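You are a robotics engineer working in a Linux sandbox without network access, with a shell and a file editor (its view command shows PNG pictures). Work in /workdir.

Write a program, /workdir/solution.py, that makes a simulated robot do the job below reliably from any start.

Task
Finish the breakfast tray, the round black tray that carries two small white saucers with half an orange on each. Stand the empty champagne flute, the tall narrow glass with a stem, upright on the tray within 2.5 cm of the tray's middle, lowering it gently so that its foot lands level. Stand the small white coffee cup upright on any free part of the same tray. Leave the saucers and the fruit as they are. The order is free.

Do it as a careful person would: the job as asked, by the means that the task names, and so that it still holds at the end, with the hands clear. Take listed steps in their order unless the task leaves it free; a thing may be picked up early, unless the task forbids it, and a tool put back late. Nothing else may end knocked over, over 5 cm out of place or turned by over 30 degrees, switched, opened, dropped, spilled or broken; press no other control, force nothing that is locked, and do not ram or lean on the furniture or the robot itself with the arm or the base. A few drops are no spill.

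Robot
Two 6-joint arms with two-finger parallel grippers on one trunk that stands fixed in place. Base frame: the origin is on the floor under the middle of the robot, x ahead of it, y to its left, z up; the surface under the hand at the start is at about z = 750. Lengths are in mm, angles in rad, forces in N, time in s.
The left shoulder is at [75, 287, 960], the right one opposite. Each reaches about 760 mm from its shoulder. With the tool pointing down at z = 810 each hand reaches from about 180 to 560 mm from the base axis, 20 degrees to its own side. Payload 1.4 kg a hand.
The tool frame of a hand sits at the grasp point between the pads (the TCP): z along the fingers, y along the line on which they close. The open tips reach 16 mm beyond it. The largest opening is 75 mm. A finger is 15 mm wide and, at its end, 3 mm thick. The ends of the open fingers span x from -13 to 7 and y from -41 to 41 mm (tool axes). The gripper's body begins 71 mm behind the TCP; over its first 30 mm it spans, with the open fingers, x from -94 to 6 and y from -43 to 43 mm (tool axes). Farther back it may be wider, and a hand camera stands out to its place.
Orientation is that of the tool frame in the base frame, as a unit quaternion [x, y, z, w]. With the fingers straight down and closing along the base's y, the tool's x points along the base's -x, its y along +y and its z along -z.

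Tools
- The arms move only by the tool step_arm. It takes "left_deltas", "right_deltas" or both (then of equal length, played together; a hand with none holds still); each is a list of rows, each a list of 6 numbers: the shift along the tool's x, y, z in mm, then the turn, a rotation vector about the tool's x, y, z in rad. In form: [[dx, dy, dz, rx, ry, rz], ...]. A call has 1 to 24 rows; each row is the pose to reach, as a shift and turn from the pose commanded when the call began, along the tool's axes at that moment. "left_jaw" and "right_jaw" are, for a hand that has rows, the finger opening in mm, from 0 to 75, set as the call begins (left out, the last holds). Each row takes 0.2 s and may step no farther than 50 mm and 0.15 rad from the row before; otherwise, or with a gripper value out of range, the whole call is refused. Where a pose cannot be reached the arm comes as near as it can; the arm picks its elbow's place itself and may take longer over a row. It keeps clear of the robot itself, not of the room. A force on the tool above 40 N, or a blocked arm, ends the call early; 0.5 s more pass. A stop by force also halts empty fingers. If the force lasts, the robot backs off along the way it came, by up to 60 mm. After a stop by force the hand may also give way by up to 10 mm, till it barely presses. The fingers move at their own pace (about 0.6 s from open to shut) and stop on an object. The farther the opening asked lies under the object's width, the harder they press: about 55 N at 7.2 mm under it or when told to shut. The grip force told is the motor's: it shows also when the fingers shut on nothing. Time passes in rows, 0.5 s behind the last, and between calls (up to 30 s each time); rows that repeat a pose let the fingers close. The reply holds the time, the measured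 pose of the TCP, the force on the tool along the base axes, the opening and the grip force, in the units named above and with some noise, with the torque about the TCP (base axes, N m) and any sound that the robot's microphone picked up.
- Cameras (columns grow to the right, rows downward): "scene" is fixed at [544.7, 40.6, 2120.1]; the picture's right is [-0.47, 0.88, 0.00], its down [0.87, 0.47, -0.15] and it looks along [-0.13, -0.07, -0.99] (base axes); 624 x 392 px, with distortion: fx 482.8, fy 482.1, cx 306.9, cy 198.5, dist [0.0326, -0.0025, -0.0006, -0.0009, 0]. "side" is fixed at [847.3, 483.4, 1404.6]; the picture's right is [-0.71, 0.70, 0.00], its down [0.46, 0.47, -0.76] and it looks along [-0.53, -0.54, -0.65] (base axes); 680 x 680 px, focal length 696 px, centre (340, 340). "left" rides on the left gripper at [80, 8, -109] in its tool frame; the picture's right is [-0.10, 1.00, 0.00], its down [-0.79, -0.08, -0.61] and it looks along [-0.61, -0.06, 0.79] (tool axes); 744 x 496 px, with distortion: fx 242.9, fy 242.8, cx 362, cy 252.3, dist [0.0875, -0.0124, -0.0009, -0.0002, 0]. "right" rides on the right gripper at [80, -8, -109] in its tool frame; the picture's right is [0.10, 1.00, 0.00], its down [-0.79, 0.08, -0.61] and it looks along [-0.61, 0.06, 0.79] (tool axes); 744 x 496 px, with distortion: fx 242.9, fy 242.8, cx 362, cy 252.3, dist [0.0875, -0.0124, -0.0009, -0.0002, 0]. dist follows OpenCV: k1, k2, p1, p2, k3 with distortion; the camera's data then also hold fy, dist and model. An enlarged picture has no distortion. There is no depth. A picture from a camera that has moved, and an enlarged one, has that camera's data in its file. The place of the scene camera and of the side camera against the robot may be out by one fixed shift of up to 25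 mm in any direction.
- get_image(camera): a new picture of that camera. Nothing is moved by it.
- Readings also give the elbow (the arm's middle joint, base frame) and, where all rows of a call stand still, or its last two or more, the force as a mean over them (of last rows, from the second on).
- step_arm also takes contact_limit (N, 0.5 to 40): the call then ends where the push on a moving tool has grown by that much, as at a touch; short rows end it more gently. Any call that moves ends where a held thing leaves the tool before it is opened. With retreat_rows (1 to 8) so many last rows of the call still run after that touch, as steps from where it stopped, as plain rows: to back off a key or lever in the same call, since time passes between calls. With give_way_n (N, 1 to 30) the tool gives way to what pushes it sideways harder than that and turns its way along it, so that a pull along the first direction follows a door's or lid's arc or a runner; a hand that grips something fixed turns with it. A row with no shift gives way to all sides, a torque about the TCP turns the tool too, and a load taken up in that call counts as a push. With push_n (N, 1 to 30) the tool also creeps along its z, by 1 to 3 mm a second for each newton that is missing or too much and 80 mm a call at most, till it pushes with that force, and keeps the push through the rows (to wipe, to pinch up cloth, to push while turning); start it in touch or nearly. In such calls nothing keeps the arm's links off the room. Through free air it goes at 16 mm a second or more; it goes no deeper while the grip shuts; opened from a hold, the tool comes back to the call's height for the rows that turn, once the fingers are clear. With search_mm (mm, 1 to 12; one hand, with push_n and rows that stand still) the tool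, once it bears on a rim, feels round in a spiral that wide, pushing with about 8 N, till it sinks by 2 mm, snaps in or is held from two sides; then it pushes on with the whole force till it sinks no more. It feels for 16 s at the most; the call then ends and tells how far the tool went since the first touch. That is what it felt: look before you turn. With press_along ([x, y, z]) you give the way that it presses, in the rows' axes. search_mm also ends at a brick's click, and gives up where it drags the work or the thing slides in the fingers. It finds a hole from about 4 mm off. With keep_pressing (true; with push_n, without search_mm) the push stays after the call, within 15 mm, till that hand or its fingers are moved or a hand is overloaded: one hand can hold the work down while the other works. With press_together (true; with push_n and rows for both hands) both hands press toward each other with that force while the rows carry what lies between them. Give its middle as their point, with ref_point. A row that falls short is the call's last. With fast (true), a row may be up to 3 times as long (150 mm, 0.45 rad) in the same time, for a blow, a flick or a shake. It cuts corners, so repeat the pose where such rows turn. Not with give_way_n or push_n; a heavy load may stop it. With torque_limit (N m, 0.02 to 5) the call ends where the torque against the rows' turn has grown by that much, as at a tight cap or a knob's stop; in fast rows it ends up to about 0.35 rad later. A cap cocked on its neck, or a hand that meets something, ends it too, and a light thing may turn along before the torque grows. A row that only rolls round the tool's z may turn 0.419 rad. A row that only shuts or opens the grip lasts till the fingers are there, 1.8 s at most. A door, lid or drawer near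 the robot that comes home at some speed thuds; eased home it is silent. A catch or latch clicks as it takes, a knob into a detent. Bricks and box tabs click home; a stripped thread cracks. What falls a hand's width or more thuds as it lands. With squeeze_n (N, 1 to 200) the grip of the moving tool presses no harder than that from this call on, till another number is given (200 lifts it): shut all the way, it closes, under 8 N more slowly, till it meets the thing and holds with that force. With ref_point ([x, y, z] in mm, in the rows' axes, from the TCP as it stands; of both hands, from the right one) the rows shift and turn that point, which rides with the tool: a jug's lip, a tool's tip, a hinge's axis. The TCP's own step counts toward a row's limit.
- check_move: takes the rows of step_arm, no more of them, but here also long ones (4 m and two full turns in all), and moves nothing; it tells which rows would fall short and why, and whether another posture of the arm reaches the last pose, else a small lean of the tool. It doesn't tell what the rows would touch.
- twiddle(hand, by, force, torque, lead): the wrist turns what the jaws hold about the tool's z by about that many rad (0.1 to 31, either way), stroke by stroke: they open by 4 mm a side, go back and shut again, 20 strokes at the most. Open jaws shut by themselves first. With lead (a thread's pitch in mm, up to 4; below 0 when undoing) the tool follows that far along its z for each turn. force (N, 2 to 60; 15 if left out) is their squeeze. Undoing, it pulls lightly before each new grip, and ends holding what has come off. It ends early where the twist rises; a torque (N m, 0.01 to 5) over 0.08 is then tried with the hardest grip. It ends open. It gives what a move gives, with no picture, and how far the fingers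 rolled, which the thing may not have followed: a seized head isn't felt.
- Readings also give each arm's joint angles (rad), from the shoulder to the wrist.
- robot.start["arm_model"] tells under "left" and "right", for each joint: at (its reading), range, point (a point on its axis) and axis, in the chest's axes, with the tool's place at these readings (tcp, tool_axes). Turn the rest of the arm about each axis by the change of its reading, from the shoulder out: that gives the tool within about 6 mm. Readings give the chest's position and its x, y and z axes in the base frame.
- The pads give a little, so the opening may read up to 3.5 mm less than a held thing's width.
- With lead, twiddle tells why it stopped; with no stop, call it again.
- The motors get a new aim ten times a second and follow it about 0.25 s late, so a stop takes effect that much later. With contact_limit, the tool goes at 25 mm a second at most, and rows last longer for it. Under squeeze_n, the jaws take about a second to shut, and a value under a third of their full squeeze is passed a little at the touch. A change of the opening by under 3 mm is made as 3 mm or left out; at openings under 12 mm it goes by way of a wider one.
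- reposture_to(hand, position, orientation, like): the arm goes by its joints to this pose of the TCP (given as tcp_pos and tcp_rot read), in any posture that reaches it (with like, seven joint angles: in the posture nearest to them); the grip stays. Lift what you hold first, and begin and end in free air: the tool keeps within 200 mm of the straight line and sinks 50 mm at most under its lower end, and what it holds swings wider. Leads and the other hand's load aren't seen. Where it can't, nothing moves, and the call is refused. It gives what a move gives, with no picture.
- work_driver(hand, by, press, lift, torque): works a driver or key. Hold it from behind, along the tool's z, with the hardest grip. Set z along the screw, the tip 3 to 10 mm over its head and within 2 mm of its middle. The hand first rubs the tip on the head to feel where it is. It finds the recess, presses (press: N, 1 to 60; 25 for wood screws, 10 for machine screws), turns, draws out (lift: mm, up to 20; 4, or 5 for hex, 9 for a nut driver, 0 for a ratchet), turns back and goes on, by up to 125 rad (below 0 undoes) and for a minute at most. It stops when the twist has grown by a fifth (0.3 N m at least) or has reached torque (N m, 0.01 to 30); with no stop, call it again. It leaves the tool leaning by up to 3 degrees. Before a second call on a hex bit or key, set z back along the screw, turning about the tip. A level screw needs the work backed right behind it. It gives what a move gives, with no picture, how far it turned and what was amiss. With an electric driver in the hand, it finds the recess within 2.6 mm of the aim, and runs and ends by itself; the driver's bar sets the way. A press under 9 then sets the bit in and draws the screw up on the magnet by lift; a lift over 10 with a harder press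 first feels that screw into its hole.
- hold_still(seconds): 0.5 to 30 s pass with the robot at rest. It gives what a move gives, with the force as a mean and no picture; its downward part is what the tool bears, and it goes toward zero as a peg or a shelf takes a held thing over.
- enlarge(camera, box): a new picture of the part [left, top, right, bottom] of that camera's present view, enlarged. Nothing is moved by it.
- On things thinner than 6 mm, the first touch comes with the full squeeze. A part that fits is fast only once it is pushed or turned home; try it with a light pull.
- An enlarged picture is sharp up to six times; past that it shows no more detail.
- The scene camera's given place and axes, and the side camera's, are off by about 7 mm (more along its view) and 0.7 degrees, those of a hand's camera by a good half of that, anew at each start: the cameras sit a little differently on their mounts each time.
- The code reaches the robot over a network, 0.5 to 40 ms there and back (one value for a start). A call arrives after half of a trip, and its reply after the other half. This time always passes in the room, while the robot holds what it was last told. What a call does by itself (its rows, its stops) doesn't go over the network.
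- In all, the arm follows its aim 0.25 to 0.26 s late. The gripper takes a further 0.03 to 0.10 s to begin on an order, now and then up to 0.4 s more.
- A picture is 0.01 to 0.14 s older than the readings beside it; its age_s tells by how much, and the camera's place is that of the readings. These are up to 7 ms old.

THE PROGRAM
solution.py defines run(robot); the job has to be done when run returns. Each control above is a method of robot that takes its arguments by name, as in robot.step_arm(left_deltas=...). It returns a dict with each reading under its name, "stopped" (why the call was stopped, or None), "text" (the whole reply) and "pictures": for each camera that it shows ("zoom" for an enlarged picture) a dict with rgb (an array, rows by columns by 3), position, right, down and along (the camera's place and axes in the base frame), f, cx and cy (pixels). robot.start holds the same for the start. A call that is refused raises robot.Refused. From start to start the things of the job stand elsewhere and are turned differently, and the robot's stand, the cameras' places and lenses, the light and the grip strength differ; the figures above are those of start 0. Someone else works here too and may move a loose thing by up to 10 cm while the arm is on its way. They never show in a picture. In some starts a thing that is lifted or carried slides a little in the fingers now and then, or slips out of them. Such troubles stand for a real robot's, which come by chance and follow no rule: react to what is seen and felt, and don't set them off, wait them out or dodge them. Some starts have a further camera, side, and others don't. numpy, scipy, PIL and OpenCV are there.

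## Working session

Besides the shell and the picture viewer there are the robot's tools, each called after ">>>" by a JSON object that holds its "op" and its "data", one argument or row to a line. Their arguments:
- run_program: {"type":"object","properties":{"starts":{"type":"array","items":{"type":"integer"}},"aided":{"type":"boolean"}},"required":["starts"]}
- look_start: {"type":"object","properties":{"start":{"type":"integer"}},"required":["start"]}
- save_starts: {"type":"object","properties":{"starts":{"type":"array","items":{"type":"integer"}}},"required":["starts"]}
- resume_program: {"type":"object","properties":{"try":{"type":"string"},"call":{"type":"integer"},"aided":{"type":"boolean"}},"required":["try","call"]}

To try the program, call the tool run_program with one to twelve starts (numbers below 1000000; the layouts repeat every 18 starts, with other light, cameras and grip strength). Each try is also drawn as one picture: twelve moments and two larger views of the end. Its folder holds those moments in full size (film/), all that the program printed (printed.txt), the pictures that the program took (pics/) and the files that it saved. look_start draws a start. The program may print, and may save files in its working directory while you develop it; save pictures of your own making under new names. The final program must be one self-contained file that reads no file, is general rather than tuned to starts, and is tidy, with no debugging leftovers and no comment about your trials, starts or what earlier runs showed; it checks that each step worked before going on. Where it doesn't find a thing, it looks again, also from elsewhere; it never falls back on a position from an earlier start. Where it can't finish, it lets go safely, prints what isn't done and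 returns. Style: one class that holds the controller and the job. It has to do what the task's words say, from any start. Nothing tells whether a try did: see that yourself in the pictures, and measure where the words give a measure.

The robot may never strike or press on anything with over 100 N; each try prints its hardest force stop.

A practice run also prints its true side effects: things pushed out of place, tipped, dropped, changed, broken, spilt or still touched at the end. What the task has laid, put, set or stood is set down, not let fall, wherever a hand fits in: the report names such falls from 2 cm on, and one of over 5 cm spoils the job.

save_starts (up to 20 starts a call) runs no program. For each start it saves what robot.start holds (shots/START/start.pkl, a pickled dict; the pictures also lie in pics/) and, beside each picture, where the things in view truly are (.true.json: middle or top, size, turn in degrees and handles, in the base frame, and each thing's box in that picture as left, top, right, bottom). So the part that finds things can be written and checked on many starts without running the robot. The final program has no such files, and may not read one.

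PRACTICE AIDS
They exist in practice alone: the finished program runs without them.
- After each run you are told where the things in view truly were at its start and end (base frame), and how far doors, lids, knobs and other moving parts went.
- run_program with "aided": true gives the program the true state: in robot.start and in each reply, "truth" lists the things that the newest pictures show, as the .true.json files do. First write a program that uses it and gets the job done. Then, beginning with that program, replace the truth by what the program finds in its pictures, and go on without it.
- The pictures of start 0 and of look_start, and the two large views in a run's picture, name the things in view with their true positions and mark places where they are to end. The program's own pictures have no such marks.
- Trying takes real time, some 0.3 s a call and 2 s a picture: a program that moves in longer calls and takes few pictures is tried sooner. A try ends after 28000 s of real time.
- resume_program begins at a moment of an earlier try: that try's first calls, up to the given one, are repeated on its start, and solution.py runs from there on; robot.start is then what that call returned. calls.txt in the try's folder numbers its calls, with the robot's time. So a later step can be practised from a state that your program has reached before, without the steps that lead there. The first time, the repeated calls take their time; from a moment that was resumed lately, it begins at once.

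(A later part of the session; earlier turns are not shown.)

```bash
cd /workdir/dev; cat build.sh; wc -l a_vision.py b_arm.py c_job.py d_debug.py; cat a_vision.py
```

```text
#!/bin/bash
cd /workdir/dev
cat a_vision.py b_arm.py c_job.py d_debug.py > sol.py
if [ "$1" = final ]; then cat a_vision.py b_arm.py c_job.py | grep -vE '^\s*(note|peek)\(' > ../solution.py; else cp sol.py ../solution.py; fi
python3 -m py_compile ../solution.py
  433 a_vision.py
  215 b_arm.py
  735 c_job.py
   42 d_debug.py
 1425 total
"""Finish the breakfast tray: stand the champagne flute in its middle and the coffee cup beside it.

All the things are round, so they are found by fitting circles of known size to the pictures.
The fixed camera surveys the table. A hand's readings are some degrees off, so each hand learns
its true pose from how its own camera sees the tray. One hand carries; the other watches the
carried thing, so that it can be levelled before it is set down.

Lengths are in mm and angles in rad. A pose is a position and a matrix whose columns are the axes.
"""
from contextlib import suppress
from itertools import islice, product
from types import SimpleNamespace

import cv2
import numpy as np
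from scipy.spatial.transform import Rotation

DEG = np.pi / 180
UP = np.array([0.0, 0.0, 1.0])

TABLE_Z = 750.0
TRAVEL_Z = 1020.0  # a hand at this height passes over everything on the table
WORK_MIDDLE, WORK_RADIUS = np.array([480.0, 0.0, TABLE_Z]), 480.0
ROUNDS = 18
OPEN = 75.0
HAND_CAMERA = np.array([80.0, 0.0, -109.0])  # in the tool frame
BODY_MARGINS = (13, 3)  # room between a hand and the robot's body: wanted, and needed

TRAY = SimpleNamespace(radius=175.0, bottom_radius=166.0, rim=22.5, floor=4.0)
SAUCER = SimpleNamespace(radius=57.7, rim=13.7, fruit_radius=36.0, fruit_top=40.0)

# rings: radius, height and width of the bright bands by which a thing is seen.
# slide_limit: how far it may slide down in the fingers before it needs a new grip.
FLUTE = SimpleNamespace(
    name="champagne flute", radius=31.0, height=205.0,
    rings=((29.35, 1.5, 2.3), (23.8, 203.7, 2.3)), likeness=0.28,
    grip_height=148.0, grip_width=50.0, squeeze=25.0, slide_limit=22.0,
    pitches=np.array([25, 30, 20, 15]) * DEG)
CUP = SimpleNamespace(
    name="coffee cup", radius=33.0, height=58.0,
    rings=((31.8, 58.0, 3.0),), likeness=0.52,
    grip_height=40.0, grip_width=65.0, squeeze=30.0, slide_limit=12.0,
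    pitches=np.array([55, 62, 48, 69, 76, 42, 83]) * DEG)
# A cup that leans on its handle or lies on its tapered side. Its base is the ground under the grip.
TIPPED_CUP = SimpleNamespace(
    name=CUP.name, radius=40.0, height=72.0, leans=(39 * DEG, 70 * DEG),
    grip_height=41.0, grip_width=CUP.grip_width, squeeze=CUP.squeeze,
    pitches=np.arange(42, 134, 7) * DEG)
CUP_PROFILE = ((20.0, 0.0), (32.5, 27.0), (33.0, 58.0))  # radius, height
HANDLE = SimpleNamespace(reach=57.5, top=51.0)

# Outline of the open finger on the tool's +y side, as its own camera sees it (tool frame).
FINGER_INNER = np.array([[-3.8, 37.5, 15.0], [-22.3, 37.5, -7.7], [-39.3, 37.5, -34.0]])
FINGER_OUTER = np.array([[6.0, 39.8, 14.0], [6.0, 44.5, -12.0], [6.0, 57.9, -44.0]])

# What parts a hand's true pose from its reading: six joint offsets, a shift of the tool, the
# fixed camera's shift against the robot, and a shift and turn that change along the way.
ERROR_SPREAD = np.r_[np.array([0.8, 0.8, 0.8, 2.5, 2.5, 2.5]) * DEG, 5, 5, 5, 20, 20, 5,
                     2.5, 2.5, 2.5, np.full(3, 0.5 * DEG)]

# How far each joint trails its command: by a load and by friction, both per mm of the joint's
# level distance from the tool, and by friction regardless of it.
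JOINT_SAG = np.array([0, 1.03, 1.35, 6.3, 0, 0]) * DEG / 1000
JOINT_DRAG = np.array([0, 1.55, 1.25, 0.9, 0, 0]) * DEG / 1000
JOINT_PLAY = np.array([0.17, 0, 0, 0.3, 0.26, 0.28]) * DEG


# ---------------------------------------------------------------- geometry

def turn(vector):
    """Rotation matrix (or matrices) of a rotation vector."""
    return Rotation.from_rotvec(vector).as_matrix()


def turn_vector(matrix):
    return Rotation.from_matrix(matrix).as_rotvec()


def heading(yaw):
    """Level unit vector(s) at this yaw."""
    return np.stack([np.cos(yaw), np.sin(yaw), np.zeros_like(yaw)], -1)


def bearing(vector):
    return np.arctan2(vector[..., 1], vector[..., 0])


def level_distance(a, b):
    return np.linalg.norm((a - b)[..., :2], axis=-1)


def circle(count):
    return heading(np.arange(count) * 2 * np.pi / count)


def disc_grid(centre, radius, step):
    """Points of a level grid within radius of centre."""
    ticks = np.arange(-(radius // step), radius // step + 1) * step
    x, y = np.meshgrid(ticks, ticks)
    inside = np.hypot(x, y) <= radius
    return centre + np.stack([x[inside], y[inside], 0 * x[inside]], -1)


# ---------------------------------------------------------------- pictures

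def make_view(picture):
    """A picture with its camera, and the channels in which edges are looked for."""
    red, green, blue = cv2.split(cv2.GaussianBlur(np.float32(picture["rgb"]), (0, 0), 0.7))
    light, cool = np.log(0.4 * green + 0.6 * blue + 25) / 0.3, (blue - red) / 25
    return SimpleNamespace(
        eye=np.array(picture["position"], float),
        axes=np.array([picture["right"], picture["down"], picture["along"]], float),
        focal=np.array([picture["f"], picture.get("fy", picture["f"])]),
        centre=np.array([picture["cx"], picture["cy"]]) - 0.5,
        dist=np.array(picture.get("dist", np.zeros(5)), float),
        light=light, cool=cool, pale=light + cool, free=np.ones(red.shape, np.float32))


def altered(record, **changes):
    return SimpleNamespace(**{**vars(record), **changes})


def displaced(view, error, pivot):
    """The view with its camera shifted by error[:3] and turned about pivot by error[3:6]."""
    rotation = turn(error[3:6])
    return altered(view, axes=view.axes @ rotation.T,
                   eye=pivot + rotation @ (view.eye - pivot) + error[:3])


def project(view, points):
    local = (points - view.eye) @ view.axes.T
    depth = np.maximum(local[..., 2], 1.0)
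    x, y = local[..., 0] / depth, local[..., 1] / depth
    k1, k2, p1, p2, k3 = view.dist
    r2 = np.minimum(x * x + y * y, 3.5)
    gain = 1 + r2 * (k1 + r2 * (k2 + r2 * k3)) + 2 * np.clip(p1 * y + p2 * x, -0.1, 0.1)
    return np.stack([x * gain + p2 * r2, y * gain + p1 * r2], -1) * view.focal + view.centre


def sample(image, pixels):
    """Interpolated values of the image at any array of pixels; 0 outside it."""
    flat = np.clip(pixels.reshape(-1, 2), -1e4, 1e4)
    table = np.zeros((len(flat) // 1024 + 1, 1024, 2), np.float32)
    table.reshape(-1, 2)[:len(flat)] = flat
    values = cv2.remap(image, table, None, cv2.INTER_LINEAR)
    return values.ravel()[:len(flat)].reshape(pixels.shape[:-1])


def normals(tangents, outward):
    """Unit normals of a curve in a picture, on the side that outward points to."""
    normal = tangents[..., ::-1] * [1, -1]
    normal /= np.linalg.norm(normal, axis=-1, keepdims=True) + 1e-9
    return normal * np.sign((normal * outward).sum(-1, keepdims=True))


def outline(view, centres, radius, count, tilt=np.eye(3)):
    """Pixels and outward normals of the circle(s) about these centres."""
    pixels = project(view, centres[..., None, :] + radius * circle(count) @ tilt.T)
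    tangents = np.roll(pixels, -1, -2) - np.roll(pixels, 1, -2)
    return pixels, normals(tangents, pixels - pixels.mean(-2, keepdims=True))


def pixels_per_mm(view, point):
    return view.focal[0] / max((point - view.eye) @ view.axes[2], 30.0)


def seen_mean(view, pixels, values):
    """Mean of the clipped values over the visible part of each outline; small parts count less."""
    seen = sample(view.free, pixels) > 0.99
    return (np.clip(values, -0.3, 1) * seen).sum(-1) / np.maximum(seen.sum(-1), 0.5 * seen.shape[-1])


def best_places(score, places, count=1, apart=40.0):
    """The best-scoring places that lie apart from each other, as (place, score) pairs."""
    scores = np.concatenate([score(places[k:k + 4000]) for k in range(0, len(places), 4000)])
    found = []
    for _ in range(count):
        best = np.argmax(scores)
        found.append((places[best], scores[best]))
        scores[level_distance(places, places[best]) < apart] = -1
    return found


# ---------------------------------------------------------------- fitting models to edges

def edge(view, channel, pixels, normal, use=True):
    """A curve across which the channel is expected to fall along the normal."""
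    return SimpleNamespace(view=view, image=getattr(view, channel), pixels=pixels,
                           normal=normal, use=use)


def measure_edge(curve, reach):
    """For each point: offset of the best edge along its normal, its strength, and if it is seen."""
    offsets = np.arange(-reach - 1, reach + 1.1, 0.25)
    line = curve.pixels[:, None] + curve.normal[:, None] * offsets[:, None]
    values = sample(curve.image, line)
    fall, offsets = values[:, :-8] - values[:, 8:], offsets[4:-4]
    best = np.argmax(np.tanh(fall / 2) * np.exp(-0.3 * (offsets / reach) ** 2), 1)
    seen = (sample(curve.view.free, line).min(1) > 0.99) & curve.use
    return offsets[best], np.clip(2 * fall[np.arange(len(best)), best] - 0.1, 0, 1) * seen, seen


def fit_edges(model, mean, cov, reaches, start=None):
    """Robustly fit model(x), a list of edges, to the pictures under a Gaussian prior on x.

    Gives x, its covariance, the number of edge points in view and the share of them that fit.
    """
    root = np.linalg.cholesky(cov)
    x = np.array(mean if start is None else start, float)
    for reach in reaches:
        curves = model(x)
        offset, strength, seen = map(np.concatenate, zip(*[measure_edge(c, reach) for c in curves]))
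        pixels = np.concatenate([c.pixels for c in curves])
        normal = np.concatenate([c.normal for c in curves])
        nudged = [np.concatenate([c.pixels for c in model(x + 1e-3 * step)]) for step in root.T]
        slope = 1e3 * ((np.array(nudged) - pixels) * normal).sum(-1).T * seen[:, None]
        change = np.zeros(len(x))
        for scale in 0.6 * np.geomspace(reach, reaches[-1], 6):
            weight = strength / (1 + ((offset - slope @ change) / scale) ** 2) ** 2
            information = slope.T @ (slope * weight[:, None]) + np.eye(len(x))
            change = np.linalg.solve(
                information, slope.T @ (weight * offset) - np.linalg.solve(root, x - mean))
        x = x + root @ change
    return SimpleNamespace(x=x, cov=root @ np.linalg.inv(information) @ root.T,
                           seen=seen.sum(), support=weight.sum() / max(seen.sum(), 1))


def spread(*deviations):
    """Covariance of independent values with these standard deviations."""
    return np.diag(np.square(deviations, dtype=float))


# ---------------------------------------------------------------- the tray

def tray_score(view, centres):
    """How much each place looks like the middle of a black disc on wood."""
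    inner = project(view, centres[:, None] + (TRAY.radius - 14) * circle(48) + TRAY.rim * UP)
    outer = project(view, centres[:, None] + (TRAY.radius + 14) * circle(48) + TRAY.rim / 2 * UP)
    return seen_mean(view, outer, (sample(view.cool, inner) - sample(view.cool, outer)) / 1.5)


def saucer_score(view, centres):
    """How much each place looks like a white saucer with an orange on it."""
    dark, white, fruit = (project(view, centres[:, None] + radius * circle(32) + height * UP)
                          for radius, height in ((SAUCER.radius + 5, SAUCER.rim),
                                                 (SAUCER.radius - 5, SAUCER.rim), (20, 32)))
    return seen_mean(view, dark, np.minimum(sample(view.light, white) - sample(view.light, dark),
                                            sample(view.cool, white) - sample(view.cool, fruit)) / 2)


def tray_edges(view, tray):
    pixels, normal = outline(view, tray.centre + TRAY.rim * UP, TRAY.radius, 90)
    bottom, _ = outline(view, tray.centre, TRAY.bottom_radius, 90)
    edges = [edge(view, "cool", pixels, normal, use=((bottom - pixels) * normal).sum(1) < 0)]
    for saucer in tray.saucers:
        pixels, normal = outline(view, saucer + SAUCER.rim * UP, SAUCER.radius, 40)
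        edges.append(edge(view, "light", pixels + 0.4 * normal, normal))
    return edges


def find_tray(view, near, radius, height_doubt=0.01):
    """The tray and its saucers, or None. Its apparent size also tells how far it lies from the
    camera: rise is how much higher than the table it seems, within about height_doubt."""
    (centre, score), = best_places(lambda p: tray_score(view, p), disc_grid(near, radius, 6))
    saucers = best_places(lambda p: saucer_score(view, p), disc_grid(centre, 140, 2), 2, 100)
    places = np.array([centre] + [place for place, likeness in saucers if likeness > 0.35])
    if score < 0.4 or len(places) < 2:
        return None

    def tray_at(x, rise):
        moved = places + np.c_[x.reshape(-1, 2), np.full(len(places), rise)]
        return SimpleNamespace(centre=moved[0], saucers=moved[1:])

    doubts = [height_doubt] + [10] * 2 * len(places)
    reach = max(3, 12 * pixels_per_mm(view, centre))
    fit = fit_edges(lambda x: tray_edges(view, tray_at(x[1:], x[0])), np.zeros(len(doubts)),
                    spread(*doubts), np.geomspace(reach, 2, 5))
    return altered(tray_at(fit.x[1:], 0), rise=fit.x[0]) if fit.support > 0.5 else None


def rough_turn(view, tray, pivot):
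    """The turn of a hand's camera about pivot that best lays the tray's colours on the picture."""
    patches = [(tray.centre + 160 * circle(40) + 20 * UP, view.cool - 0.5 * view.light),
               (tray.centre + 195 * circle(40) + 10 * UP, -view.cool)]
    for saucer in tray.saucers:
        patches += [(saucer + 47 * circle(14) + 14 * UP, 0.5 * view.cool + 0.25 * view.light),
                    (saucer + 20 * circle(8) + 32 * UP, -0.5 * view.cool)]
    ticks = np.arange(-10.5, 10.6, 1.5) * DEG
    turns = np.stack(np.meshgrid(ticks, ticks, ticks), -1).reshape(-1, 3)
    score = -3 * (turns ** 2).sum(1)
    for points, image in patches:
        pixels = project(view, (points - pivot) @ turn(turns) + pivot)
        seen = sample(view.free, pixels)
        score += ((sample(image, pixels) * seen).sum(1) + image.mean()) / (seen.sum(1) + 1)
    return turns[np.argmax(score)]


# ---------------------------------------------------------------- flute, cup and fingers

def ring_score(view, kind, ring, bases):
    """How much one of a thing's bright rings shows, for each of these places of its base."""
    radius, height, width = ring
    centres = bases + height * UP
    pixels, normal = outline(view, centres, radius, 36)
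    gap = max(2.0, 1.2 * width * pixels_per_mm(view, centres.mean(0))) * normal
    band = sample(view.light, pixels)
    outside = band - sample(view.light, pixels + gap)
    inside = band - sample(view.light, pixels - gap)
    if kind is CUP:
        inside += np.clip(sample(view.pale, pixels - gap) - sample(view.pale, pixels + gap) - 0.5, -1, 0.6)
    return seen_mean(view, pixels + gap, 1.5 * np.minimum(outside, inside))


def thing_score(view, kind, bases):
    """How much each place looks like the base of this thing, standing upright."""
    scores = np.array([ring_score(view, kind, ring, bases) for ring in kind.rings])
    return (scores.mean(0) + scores.min(0)) / 2


def ring_edges(view, ring, base, tilt=np.eye(3)):
    """The outer and the inner edge of one of a thing's bright rings."""
    radius, height, width = ring
    centre = base + height * tilt[:, 2]
    pixels, normal = outline(view, centre, radius, 60, tilt)
    half = np.hypot(1.2, width / 2 * pixels_per_mm(view, centre)) * normal
    return [edge(view, "light", pixels + half, normal), edge(view, "light", pixels - half, -normal)]


def cup_edges(view, base, tilt):
    """The outline of a cup seen from close by, and the near side of its mouth."""
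    rings = [outline(view, base + height * tilt[:, 2], radius, 48, tilt) for radius, height in CUP_PROFILE]
    hull = cv2.convexHull(np.float32(np.vstack([pixels for pixels, _ in rings])), returnPoints=False)
    hull = np.vstack([pixels for pixels, _ in rings])[hull.ravel()]
    middle = project(view, base + CUP.height / 2 * tilt[:, 2])
    sides = normals(np.roll(hull, -1, 0) - hull, hull - middle)
    rays = circle(60)[:, :2]
    nearness = rays @ sides.T / ((hull - middle) * sides).sum(1)
    pixels, normal = rings[-1]
    near = circle(48) @ tilt.T @ (view.eye - base) > 0.5 * np.linalg.norm((view.eye - base) @ tilt[:, :2])
    return [edge(view, "pale", middle + rays / nearness.max(1, keepdims=True), sides[nearness.argmax(1)]),
            edge(view, "light", pixels - normal, -normal, use=near)]


def handle_scores(view, base):
    """How much a pale bar shows beside the cup, for each of 120 directions."""
    out = circle(120)[:, None]
    bar = base + HANDLE.top * UP + out * np.linspace(38, 50, 5)[:, None]
    left, middle, right = (sample(view.pale, project(view, bar + side * np.cross(UP, out)))
                           for side in (7, 0, -7))
    return seen_mean(view, project(view, bar), (middle - np.maximum(left, right)) / 3)


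def patch_score(view, places):
    """How much a pale patch of a cup's size shows over each place."""
    inner, outer = (project(view, places[:, None] + radius * circle(16) + 50 * UP)
                    for radius in (18, 50))
    return seen_mean(view, outer, (sample(view.pale, inner).min(1)[:, None] - sample(view.pale, outer)) / 3)


def surroundings(kind, base, margin):
    """Points that enclose a thing with a margin."""
    ring = base + (kind.radius + margin) * circle(12)
    return np.vstack([ring - margin / 2 * UP, ring + kind.height * UP])


def find_thing(view, kind, near, radius):
    """The upright thing within radius of near, or None. A cup's yaw is that of its handle."""
    low, high = kind.rings[0], kind.rings[-1]
    matches = []
    for base, score in best_places(lambda p: ring_score(view, kind, low, p), disc_grid(near, radius, 1), 3, 6):
        (_, top_score), = best_places(lambda p: ring_score(view, kind, high, p), disc_grid(base, 8, 1))
        matches.append((min(score, top_score), base))
    score, base = max(matches, key=lambda match: match[0])
    note("find", kind.name, base, score, np.argmax(handle_scores(view, base)) * 3, handle_scores(view, base).max())
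    pale = patch_score(view, base[None])[0] > 0
    if score < kind.likeness or pale != (kind is CUP):
        return None
    yaw = np.argmax(handle_scores(view, base)) * 3 * DEG if kind is CUP else 0.0
    return SimpleNamespace(kind=kind, base=base, yaw=yaw)


def shifted(thing, change):
    """The thing, moved by a change of x, y and yaw."""
    return altered(thing, base=thing.base + [*change[:2], 0], yaw=thing.yaw + change[2])


def thing_edges(view, thing):
    """The edges by which a thing's place is measured."""
    if thing.kind is not TIPPED_CUP:
        return ring_edges(view, thing.kind.rings[0], thing.base)
    sine, cosine = np.sin(thing.lean), np.cos(thing.lean)
    bottom = (thing.base - CUP.grip_height * sine * heading(thing.yaw)
              + max(radius * sine - height * cosine for radius, height in CUP_PROFILE) * UP)
    return cup_edges(view, bottom, turn(thing.lean * heading(thing.yaw + np.pi / 2)))


def find_tipped_cup(view, near):
    """The tipped cup near this place, or None. Its yaw is that of its mouth."""
    places, guesses = disc_grid(near, 30, 2), []
    shifts = (project(view, places) - project(view, near))[:, None]
    for yaw, lean in product(np.arange(0, 360, 10) * DEG, TIPPED_CUP.leans):
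        cup = SimpleNamespace(kind=TIPPED_CUP, base=near, yaw=yaw, lean=lean)
        shape, _ = thing_edges(view, cup)
        pixels, gap = shape.pixels + shifts, 1.5 * pixels_per_mm(view, near) * shape.normal
        scores = seen_mean(view, pixels, (sample(view.pale, pixels - gap) - sample(view.pale, pixels + gap)) / 2)
        guesses.append((scores.max(), altered(cup, base=places[np.argmax(scores)])))
    _, cup = max(guesses, key=lambda guess: guess[0])
    fit = fit_edges(lambda x: thing_edges(view, shifted(cup, x)), np.zeros(3),
                    spread(4, 4, 10 * DEG), (6, 4, 3, 3))
    note("tipped", cup.base, fit.x[:2], (cup.yaw + fit.x[2]) / DEG, cup.lean / DEG, fit.support)
    return shifted(cup, fit.x) if fit.support > 0.44 else None


def finger_edges(view):
    """The open fingers' outlines in a view whose camera is given in the tool frame."""
    edges = []
    for side in (1, -1):
        for corners, inward in ((FINGER_INNER, side), (FINGER_OUTER, -side)):
            for first, last in zip(corners, corners[1:]):
                pixels = project(view, np.linspace(first, last, 12) * [1, side, 1])
                edges.append(edge(view, "light", pixels,
                                  normals(np.gradient(pixels, axis=0), [inward, 0])))
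    return edges


def find_mount(view):
    """How far a hand's camera sits from its given place, from where it sees its own fingers."""
    def edges(shift):
        return finger_edges(altered(view, eye=view.eye + shift))

    fits = [fit_edges(edges, np.zeros(3), spread(3, 3, 3), (6, 4, 2, 2), start=shift)
            for shift in np.vstack([np.zeros(3), 4 * np.eye(3), -4 * np.eye(3)])]
    return max(fits, key=lambda fit: fit.support)
```

```bash
cd /workdir/dev; cat b_arm.py; cat d_debug.py; cat ed.py
```

```text
# ---------------------------------------------------------------- the arm and its room

def tool_axes(yaw, pitch):
    """Tool axes with the fingers pitched down along this yaw and closing level."""
    yaw, pitch = np.broadcast_arrays(yaw, pitch)
    along = heading(yaw) * np.cos(pitch)[..., None] - UP * np.sin(pitch)[..., None]
    across = heading(yaw + np.pi / 2)
    return np.stack([np.cross(across, along), across, along], -1)


def make_arm(model, chest):
    """The moving joints of an arm's model, in the base frame."""
    moving = np.any(model["axis"], axis=1)
    points = np.array(model["point"])[moving] + chest
    return SimpleNamespace(
        moving=moving, at=np.array(model["at"])[moving], limits=np.array(model["range"])[moving],
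        points=points, axes=np.array(model["axis"])[moving], shoulder=points[0],
        tcp=np.array(model["tcp"]) + chest, tool=np.array(model["tool_axes"]).T)


def arm_chain(arm, angles):
    """For rows of joint angles: the tool's pose, its Jacobian and the joints' places."""
    rotation, shift = np.tile(np.eye(3), (len(angles), 1, 1)), np.zeros((len(angles), 3))
    points, axes = [], []
    for point, axis, angle in zip(arm.points, arm.axes, (angles - arm.at).T):
        points.append(rotation @ point + shift)
        axes.append(rotation @ axis)
        rotation = rotation @ turn(np.outer(angle, axis))
        shift = points[-1] - rotation @ point
    tcp, points, axes = rotation @ arm.tcp + shift, np.stack(points, 1), np.stack(axes, 1)
    jacobian = np.concatenate([np.cross(axes, tcp[:, None] - points), axes], 2).transpose(0, 2, 1)
    return SimpleNamespace(tcp=tcp, tool=rotation @ arm.tool, jacobian=jacobian, points=points)


def solve_arm(arm, positions, axes):
    """Joint angles for rows of poses, and whether each pose is in reach with some to spare."""
    angles = np.tile(arm.at, (len(positions), 1))
    angles[:, 0] += arm.axes[0, 2] * (bearing(positions - arm.shoulder)
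                                      - bearing(arm.points[3] - arm.shoulder))
    angles[:, 3:] = arm.limits[3:].mean(1)
    weight = np.array([1, 1, 1, 200, 200, 200])
    for _ in range(25):
        chain = arm_chain(arm, angles)
        miss = weight * np.c_[positions - chain.tcp, turn_vector(axes @ chain.tool.transpose(0, 2, 1))]
        slope = chain.jacobian.transpose(0, 2, 1) * weight
        step = np.linalg.solve(slope @ slope.transpose(0, 2, 1) + 200 * np.eye(6),
                               slope @ miss[..., None])[..., 0]
        step /= np.maximum(1, np.abs(step).max(1, keepdims=True) / 0.4)
        angles = np.clip(angles + step, *(arm.limits + [0.08, -0.08]).T)
    links = np.linalg.norm(np.diff(arm.points[1:4], axis=0), axis=1).sum()
    stretch = np.linalg.norm(chain.points[:, 3] - chain.points[:, 1], axis=1)
    return angles, (np.linalg.norm(miss, axis=1) < 1) & (stretch < links - 10)


def error_basis(arm, angles):
    """How the terms of ERROR_SPREAD shift and turn the true tool away from its reading."""
    chain = arm_chain(arm, angles)
    basis = np.zeros((len(angles), 6, len(ERROR_SPREAD)))
    basis[:, :, :6] = chain.jacobian
    basis[:, :3, 3:6] *= 0.2
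    basis[:, :3, 6:9] = chain.tool
    basis[:, :3, 9:12] = np.eye(3)
    basis[:, :, 12:] = np.eye(6)
    return basis


def leading_poses(arm, aim, positions, axes):
    """Commands that lead a loaded arm through rows of poses, from the first, where aim holds it."""
    angles, _ = solve_arm(arm, np.vstack([aim[0], positions]), np.vstack([aim[1][None], axes]))
    lag, leads = angles[1] - angles[0], []
    for step, jacobian in zip(np.diff(angles[1:], axis=0), arm_chain(arm, angles[2:]).jacobian):
        lever = jacobian[2]
        expected = -lever * JOINT_SAG - np.sign(step) * (JOINT_PLAY + np.abs(lever) * JOINT_DRAG)
        change = np.clip(lag, expected - 0.15 * DEG, expected + 0.15 * DEG) - lag
        lag = lag + change * np.minimum(np.abs(step) / (0.4 * DEG), 1)
        leads.append(-jacobian @ lag)
    leads = np.array(leads)
    return positions[1:] + leads[:, :3], turn(leads[:, 3:]) @ axes[1:]


def gripper_parts(opening):
    """Points filling each convex part of a hand, in the tool frame."""
    half = opening / 2
    parts = [((-8, 7, side * half, side * (half + 4), 16), (-64, 7, side * half, side * (half + 28), -71))
             for side in (1, -1)]
    parts += [((-94, 7, -72, 72, -71), (-94, 7, -72, 72, -105)),
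              ((-80, -8, -36, 36, -105), (-125, -8, -36, 36, -135)),
              ((-125, -8, -36, 36, -135), (-125, -8, -36, 36, -250)),
              ((-8, 98, -24, 24, -94), (-8, 98, -24, 24, -135))]
    a, b, c = (grid.reshape(-1, 1) for grid in np.mgrid[0:1:4j, 0:1:5j, 0:1:4j])
    points = []
    for front, back in parts:
        x0, x1, y0, y1, z = np.hsplit(front + c * np.subtract(back, front), 5)
        points.append(np.hstack([x0 + a * (x1 - x0), y0 + b * (y1 - y0), z]))
    return points


def mask(view, points):
    """Mark what the convex body through these points covers in the view."""
    hull = cv2.convexHull(np.int32(np.clip(project(view, points), -9999, 9999)))
    cv2.fillConvexPoly(view.free, hull, 0)
    cv2.polylines(view.free, [hull], True, 0, 5)


def mask_hand(view, position, axes, opening):
    for part in gripper_parts(opening)[:3]:
        mask(view, position + part @ axes.T)


def post(base, radius, height, ring=0.0):
    """An upright obstacle: all that lies within radius of a point, or of a ring around it."""
    return SimpleNamespace(base=base, radius=radius, top=base[2] + height, ring=ring)


def thing_posts(thing):
    posts = [post(thing.base, thing.kind.grip_width / 2, thing.kind.height),
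             post(thing.base, thing.kind.radius, 8)]
    if thing.kind is CUP:
        posts.append(post(thing.base + (HANDLE.reach - 10) * heading(thing.yaw), 10, HANDLE.top))
    return posts


def side_gaps(points, posts):
    """For each obstacle, how far the points lie beside it."""
    return np.array([np.abs(level_distance(points, p.base) - p.ring) - p.radius for p in posts])


def hand_gaps(positions, axes, posts):
    """For each obstacle, its least distance from the open hand in each of these poses."""
    points = positions[:, None] + np.vstack(gripper_parts(OPEN)) @ axes.transpose(0, 2, 1)
    return np.array([np.hypot(np.maximum(side_gaps(points, [p])[0], 0),
                              np.maximum(points[..., 2] - p.top, 0)).min(-1) for p in posts])


def hidden_share(pose, thing, posts):
    """How much of a thing's lowest ring the obstacles hide from the camera of a hand."""
    radius, height, _ = thing.kind.rings[0]
    rays = np.linspace(pose[0] + pose[1] @ HAND_CAMERA, thing.base + height * UP + radius * circle(12), 40)
    lower = np.array([rays[..., 2] < p.top + 5 for p in posts])
    return ((side_gaps(rays, posts) < 5) & lower).any((0, 1)).mean()


def between(first, last, shares):
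    """Poses at these shares of the straight way from one pose to another."""
    swing = turn(np.outer(shares, turn_vector(last[1] @ first[1].T)))
    return first[0] + np.outer(shares, last[0] - first[0]), swing @ first[1]


def soft_way(first, last, speed):
    """Poses a row apart on a straight way that starts and ends softly, at a mean speed in mm/s."""
    seconds = max(np.linalg.norm(last[0] - first[0]) / speed,
                  np.linalg.norm(turn_vector(last[1] @ first[1].T)) / 0.45)
    time = np.linspace(0, 1, int(seconds / 0.2) + 2)
    return between(first, last, time * time * (3 - 2 * time))


def at_height(position, z):
    return position * [1, 1, 0] + z * UP


def pose_over(arm, position, yaw, pitch):
    """A pose at travel height over this one, drawn in and turned as the arm needs it up there."""
    out, pitch = bearing(position - arm.shoulder), np.clip(pitch, 55 * DEG, 70 * DEG)
    reach = np.minimum(level_distance(position, arm.shoulder), np.interp(pitch / DEG, (55, 70), (475, 415)))
    swing = np.clip(bearing(heading(yaw - out)), -50 * DEG, 50 * DEG)
    return at_height(arm.shoulder + reach[..., None] * heading(out), TRAVEL_Z), tool_axes(out + swing, pitch)


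def approach(arm, kind, base, yaw, pitch):
    """Poses high over, just before and at the grip of a thing standing at base."""
    axes = tool_axes(yaw, pitch)
    grip = base + kind.grip_height * UP + 0 * heading(yaw)
    before = grip - (90 * heading(yaw) if kind is FLUTE else 70 * axes[..., 2])
    return [pose_over(arm, before, yaw, pitch), (before, axes), (grip, axes)]


def departure(arm, position, axes):
    """Poses that take an open hand up and back from what stands between its fingers."""
    yaw, pitch = bearing(axes[:, 1]) - np.pi / 2, np.arctan2(-axes[2, 2], -axes[2, 0])
    clear = position + 45 * UP - 45 * np.cos(pitch) * heading(yaw)
    return [(clear, axes), pose_over(arm, clear, yaw, pitch)]


def crowding(gap):
    """Cost of passing a thing at this distance."""
    return np.where(gap < 6, np.inf, (np.maximum(45 - gap, 0) / 15) ** 2)


def carry_ways(kind, start, goal, posts):
    """Ways with one bend for the base of a carried thing, the best first, as (stops, cost).

    A good way is short and low, and leads over little but flat ground.
    """
    middle = (start + goal) / 2
    bends = disc_grid(middle, 200, 20)
    ways = np.concatenate([np.linspace(start, bends, 41, axis=1),
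                           np.linspace(bends, goal, 41, axis=1)[:, 1:]], 1)
    steps = level_distance(ways[:, 1:], ways[:, :-1])
    gaps = side_gaps(ways, posts) - kind.radius
    rough = (gaps < 15).any(0)
    tall = np.maximum([[p.top - TABLE_Z - TRAY.rim] for p in posts], 0)
    climb = (tall * (gaps.min(2) < 10)).max(0)
    cost = ((steps * (1 + 3 * rough[:, 1:])).sum(1) / 200 + climb / 4
            + ((tall > 0) * np.clip(25 - gaps.min(2), 0, 15) ** 2).sum(0) / 200)
    for k in np.argsort(cost):
        flips = np.flatnonzero(rough[k, 1:] != rough[k, :-1])
        marks = np.unique([0, 40, 80, *(flips + rough[k, flips])])
        stops = [start]
        for first, last in zip(marks, marks[1:]):
            stride = 140 if rough[k, first + 1] else 60
            count = int(level_distance(ways[k, first], ways[k, last]) // stride) + 1
            stops += list(np.linspace(ways[k, first], ways[k, last], count + 1)[1:])
        yield at_height(np.array(stops), TABLE_Z + TRAY.rim + max(climb[k] + 10, 17)), cost[k]


# ======== development harness
import pickle as _pk,time as _tm,traceback as _tb
np.set_printoptions(precision=1,suppress=True,linewidth=250)
_LOG=[];_REC=[];_T=[0];PEEK=True
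def note(*a):
    _LOG.append(f'{len(_REC):3d} {_T[0]:5.1f} '+' '.join(('%.2f'%x if isinstance(x,(float,np.floating)) else ' '.join(str(x).split())) for x in a))
class _Rec:
    def __init__(s,r): s.r=r;s.start=r.start;s.Refused=r.Refused;s.aided='truth' in r.start;s.last={};s.peeking=None
    def __getattr__(s,name):
        def call(**k):
            o=getattr(s.r,name)(**k);_T[0]=o.get('time_s',_T[0]);_REC.append((name,k,_slim(o)))
            for p in o['pictures'].values():_RGB[0]=np.uint8(p['rgb'])
            ex=[l for l in o['text'].split('\n') if not l.startswith(('left_','right_','chest','time_s','left joints','right joints','every row')) and 'times;' not in l and l]
            if (ex and name not in('get_image','check_move')) or o['stopped']: note('  TEXT',name,o['stopped'],str(ex)[:200])
            if s.aided:
                for t in o.get('truth',[]):
                    if t['name'] in('champagne flute','coffee cup','round tray'):
                        old=s.last.get(t['name']);now=(tuple(t['centre']),t['tilt'])
                        if old!=now: note('  truth',t['name'],*now,t['yaw'])
                        s.last[t['name']]=now
            return o
        return call
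def _slim(o): return {**o,'pictures':{c:{a:b for a,b in p.items() if a!='rgb'} for c,p in o['pictures'].items()}}
def peek(job,label,hand,thing):
    if not(job.robot.aided and PEEK): return
    c,tilt=job.robot.last[thing.kind.name];tr=job.robot.last['round tray'][0]
    b,u=job.load_pose(hand);u=u[:,2]
    note('  TRUE',label,(np.array(c)-tr)[:2],'z',c[2]-thing.kind.height/2-750,'est',b[2]-750,'tilt',tilt,'est',np.arccos(u[2])/DEG,'w',job.opening(hand),job.reading[hand.name+'_finger_force'])
_KEEP=[]
def keep(view,*a):
    _KEEP.append((len(_REC),{k:v for k,v in vars(view).items() if k not in('light','cool','pale','free')},cv2.imencode('.png',_RGB[0])[1],a));return ''
_RGB=[None]
def run(robot):
    t=_tm.process_time();import builtins;global print
    print=lambda *a:(note('PRINT',*a),builtins.print(*a))
    try: BreakfastTray(_Rec(robot)).run()
    except Exception as e: note(_tb.format_exc());print('CRASH',repr(e),_tb.extract_tb(e.__traceback__)[-1])
    finally:
        note('cpu',_tm.process_time()-t)
        open('log.txt','w').write('\n'.join(_LOG)+'\n');_pk.dump((_slim(robot.start),_REC),open('rec.pkl','wb'));_pk.dump(_KEEP,open('keep.pkl','wb'))
def sub(path,old,new,count=1):
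    s=open(path).read()
    assert s.count(old)>=1 and (count==0 or s.count(old)==count),(path,s.count(old),old[:80])
    open(path,'w').write(s.replace(old,new))
def cut(path,first,nxt,new):
    s=open(path).read();a=s.index(first);b=s.index(nxt,a+1) if nxt else len(s)
    open(path,'w').write(s[:a]+new+s[b:])
A,B,C,D='a_vision.py','b_arm.py','c_job.py','d_debug.py'
```

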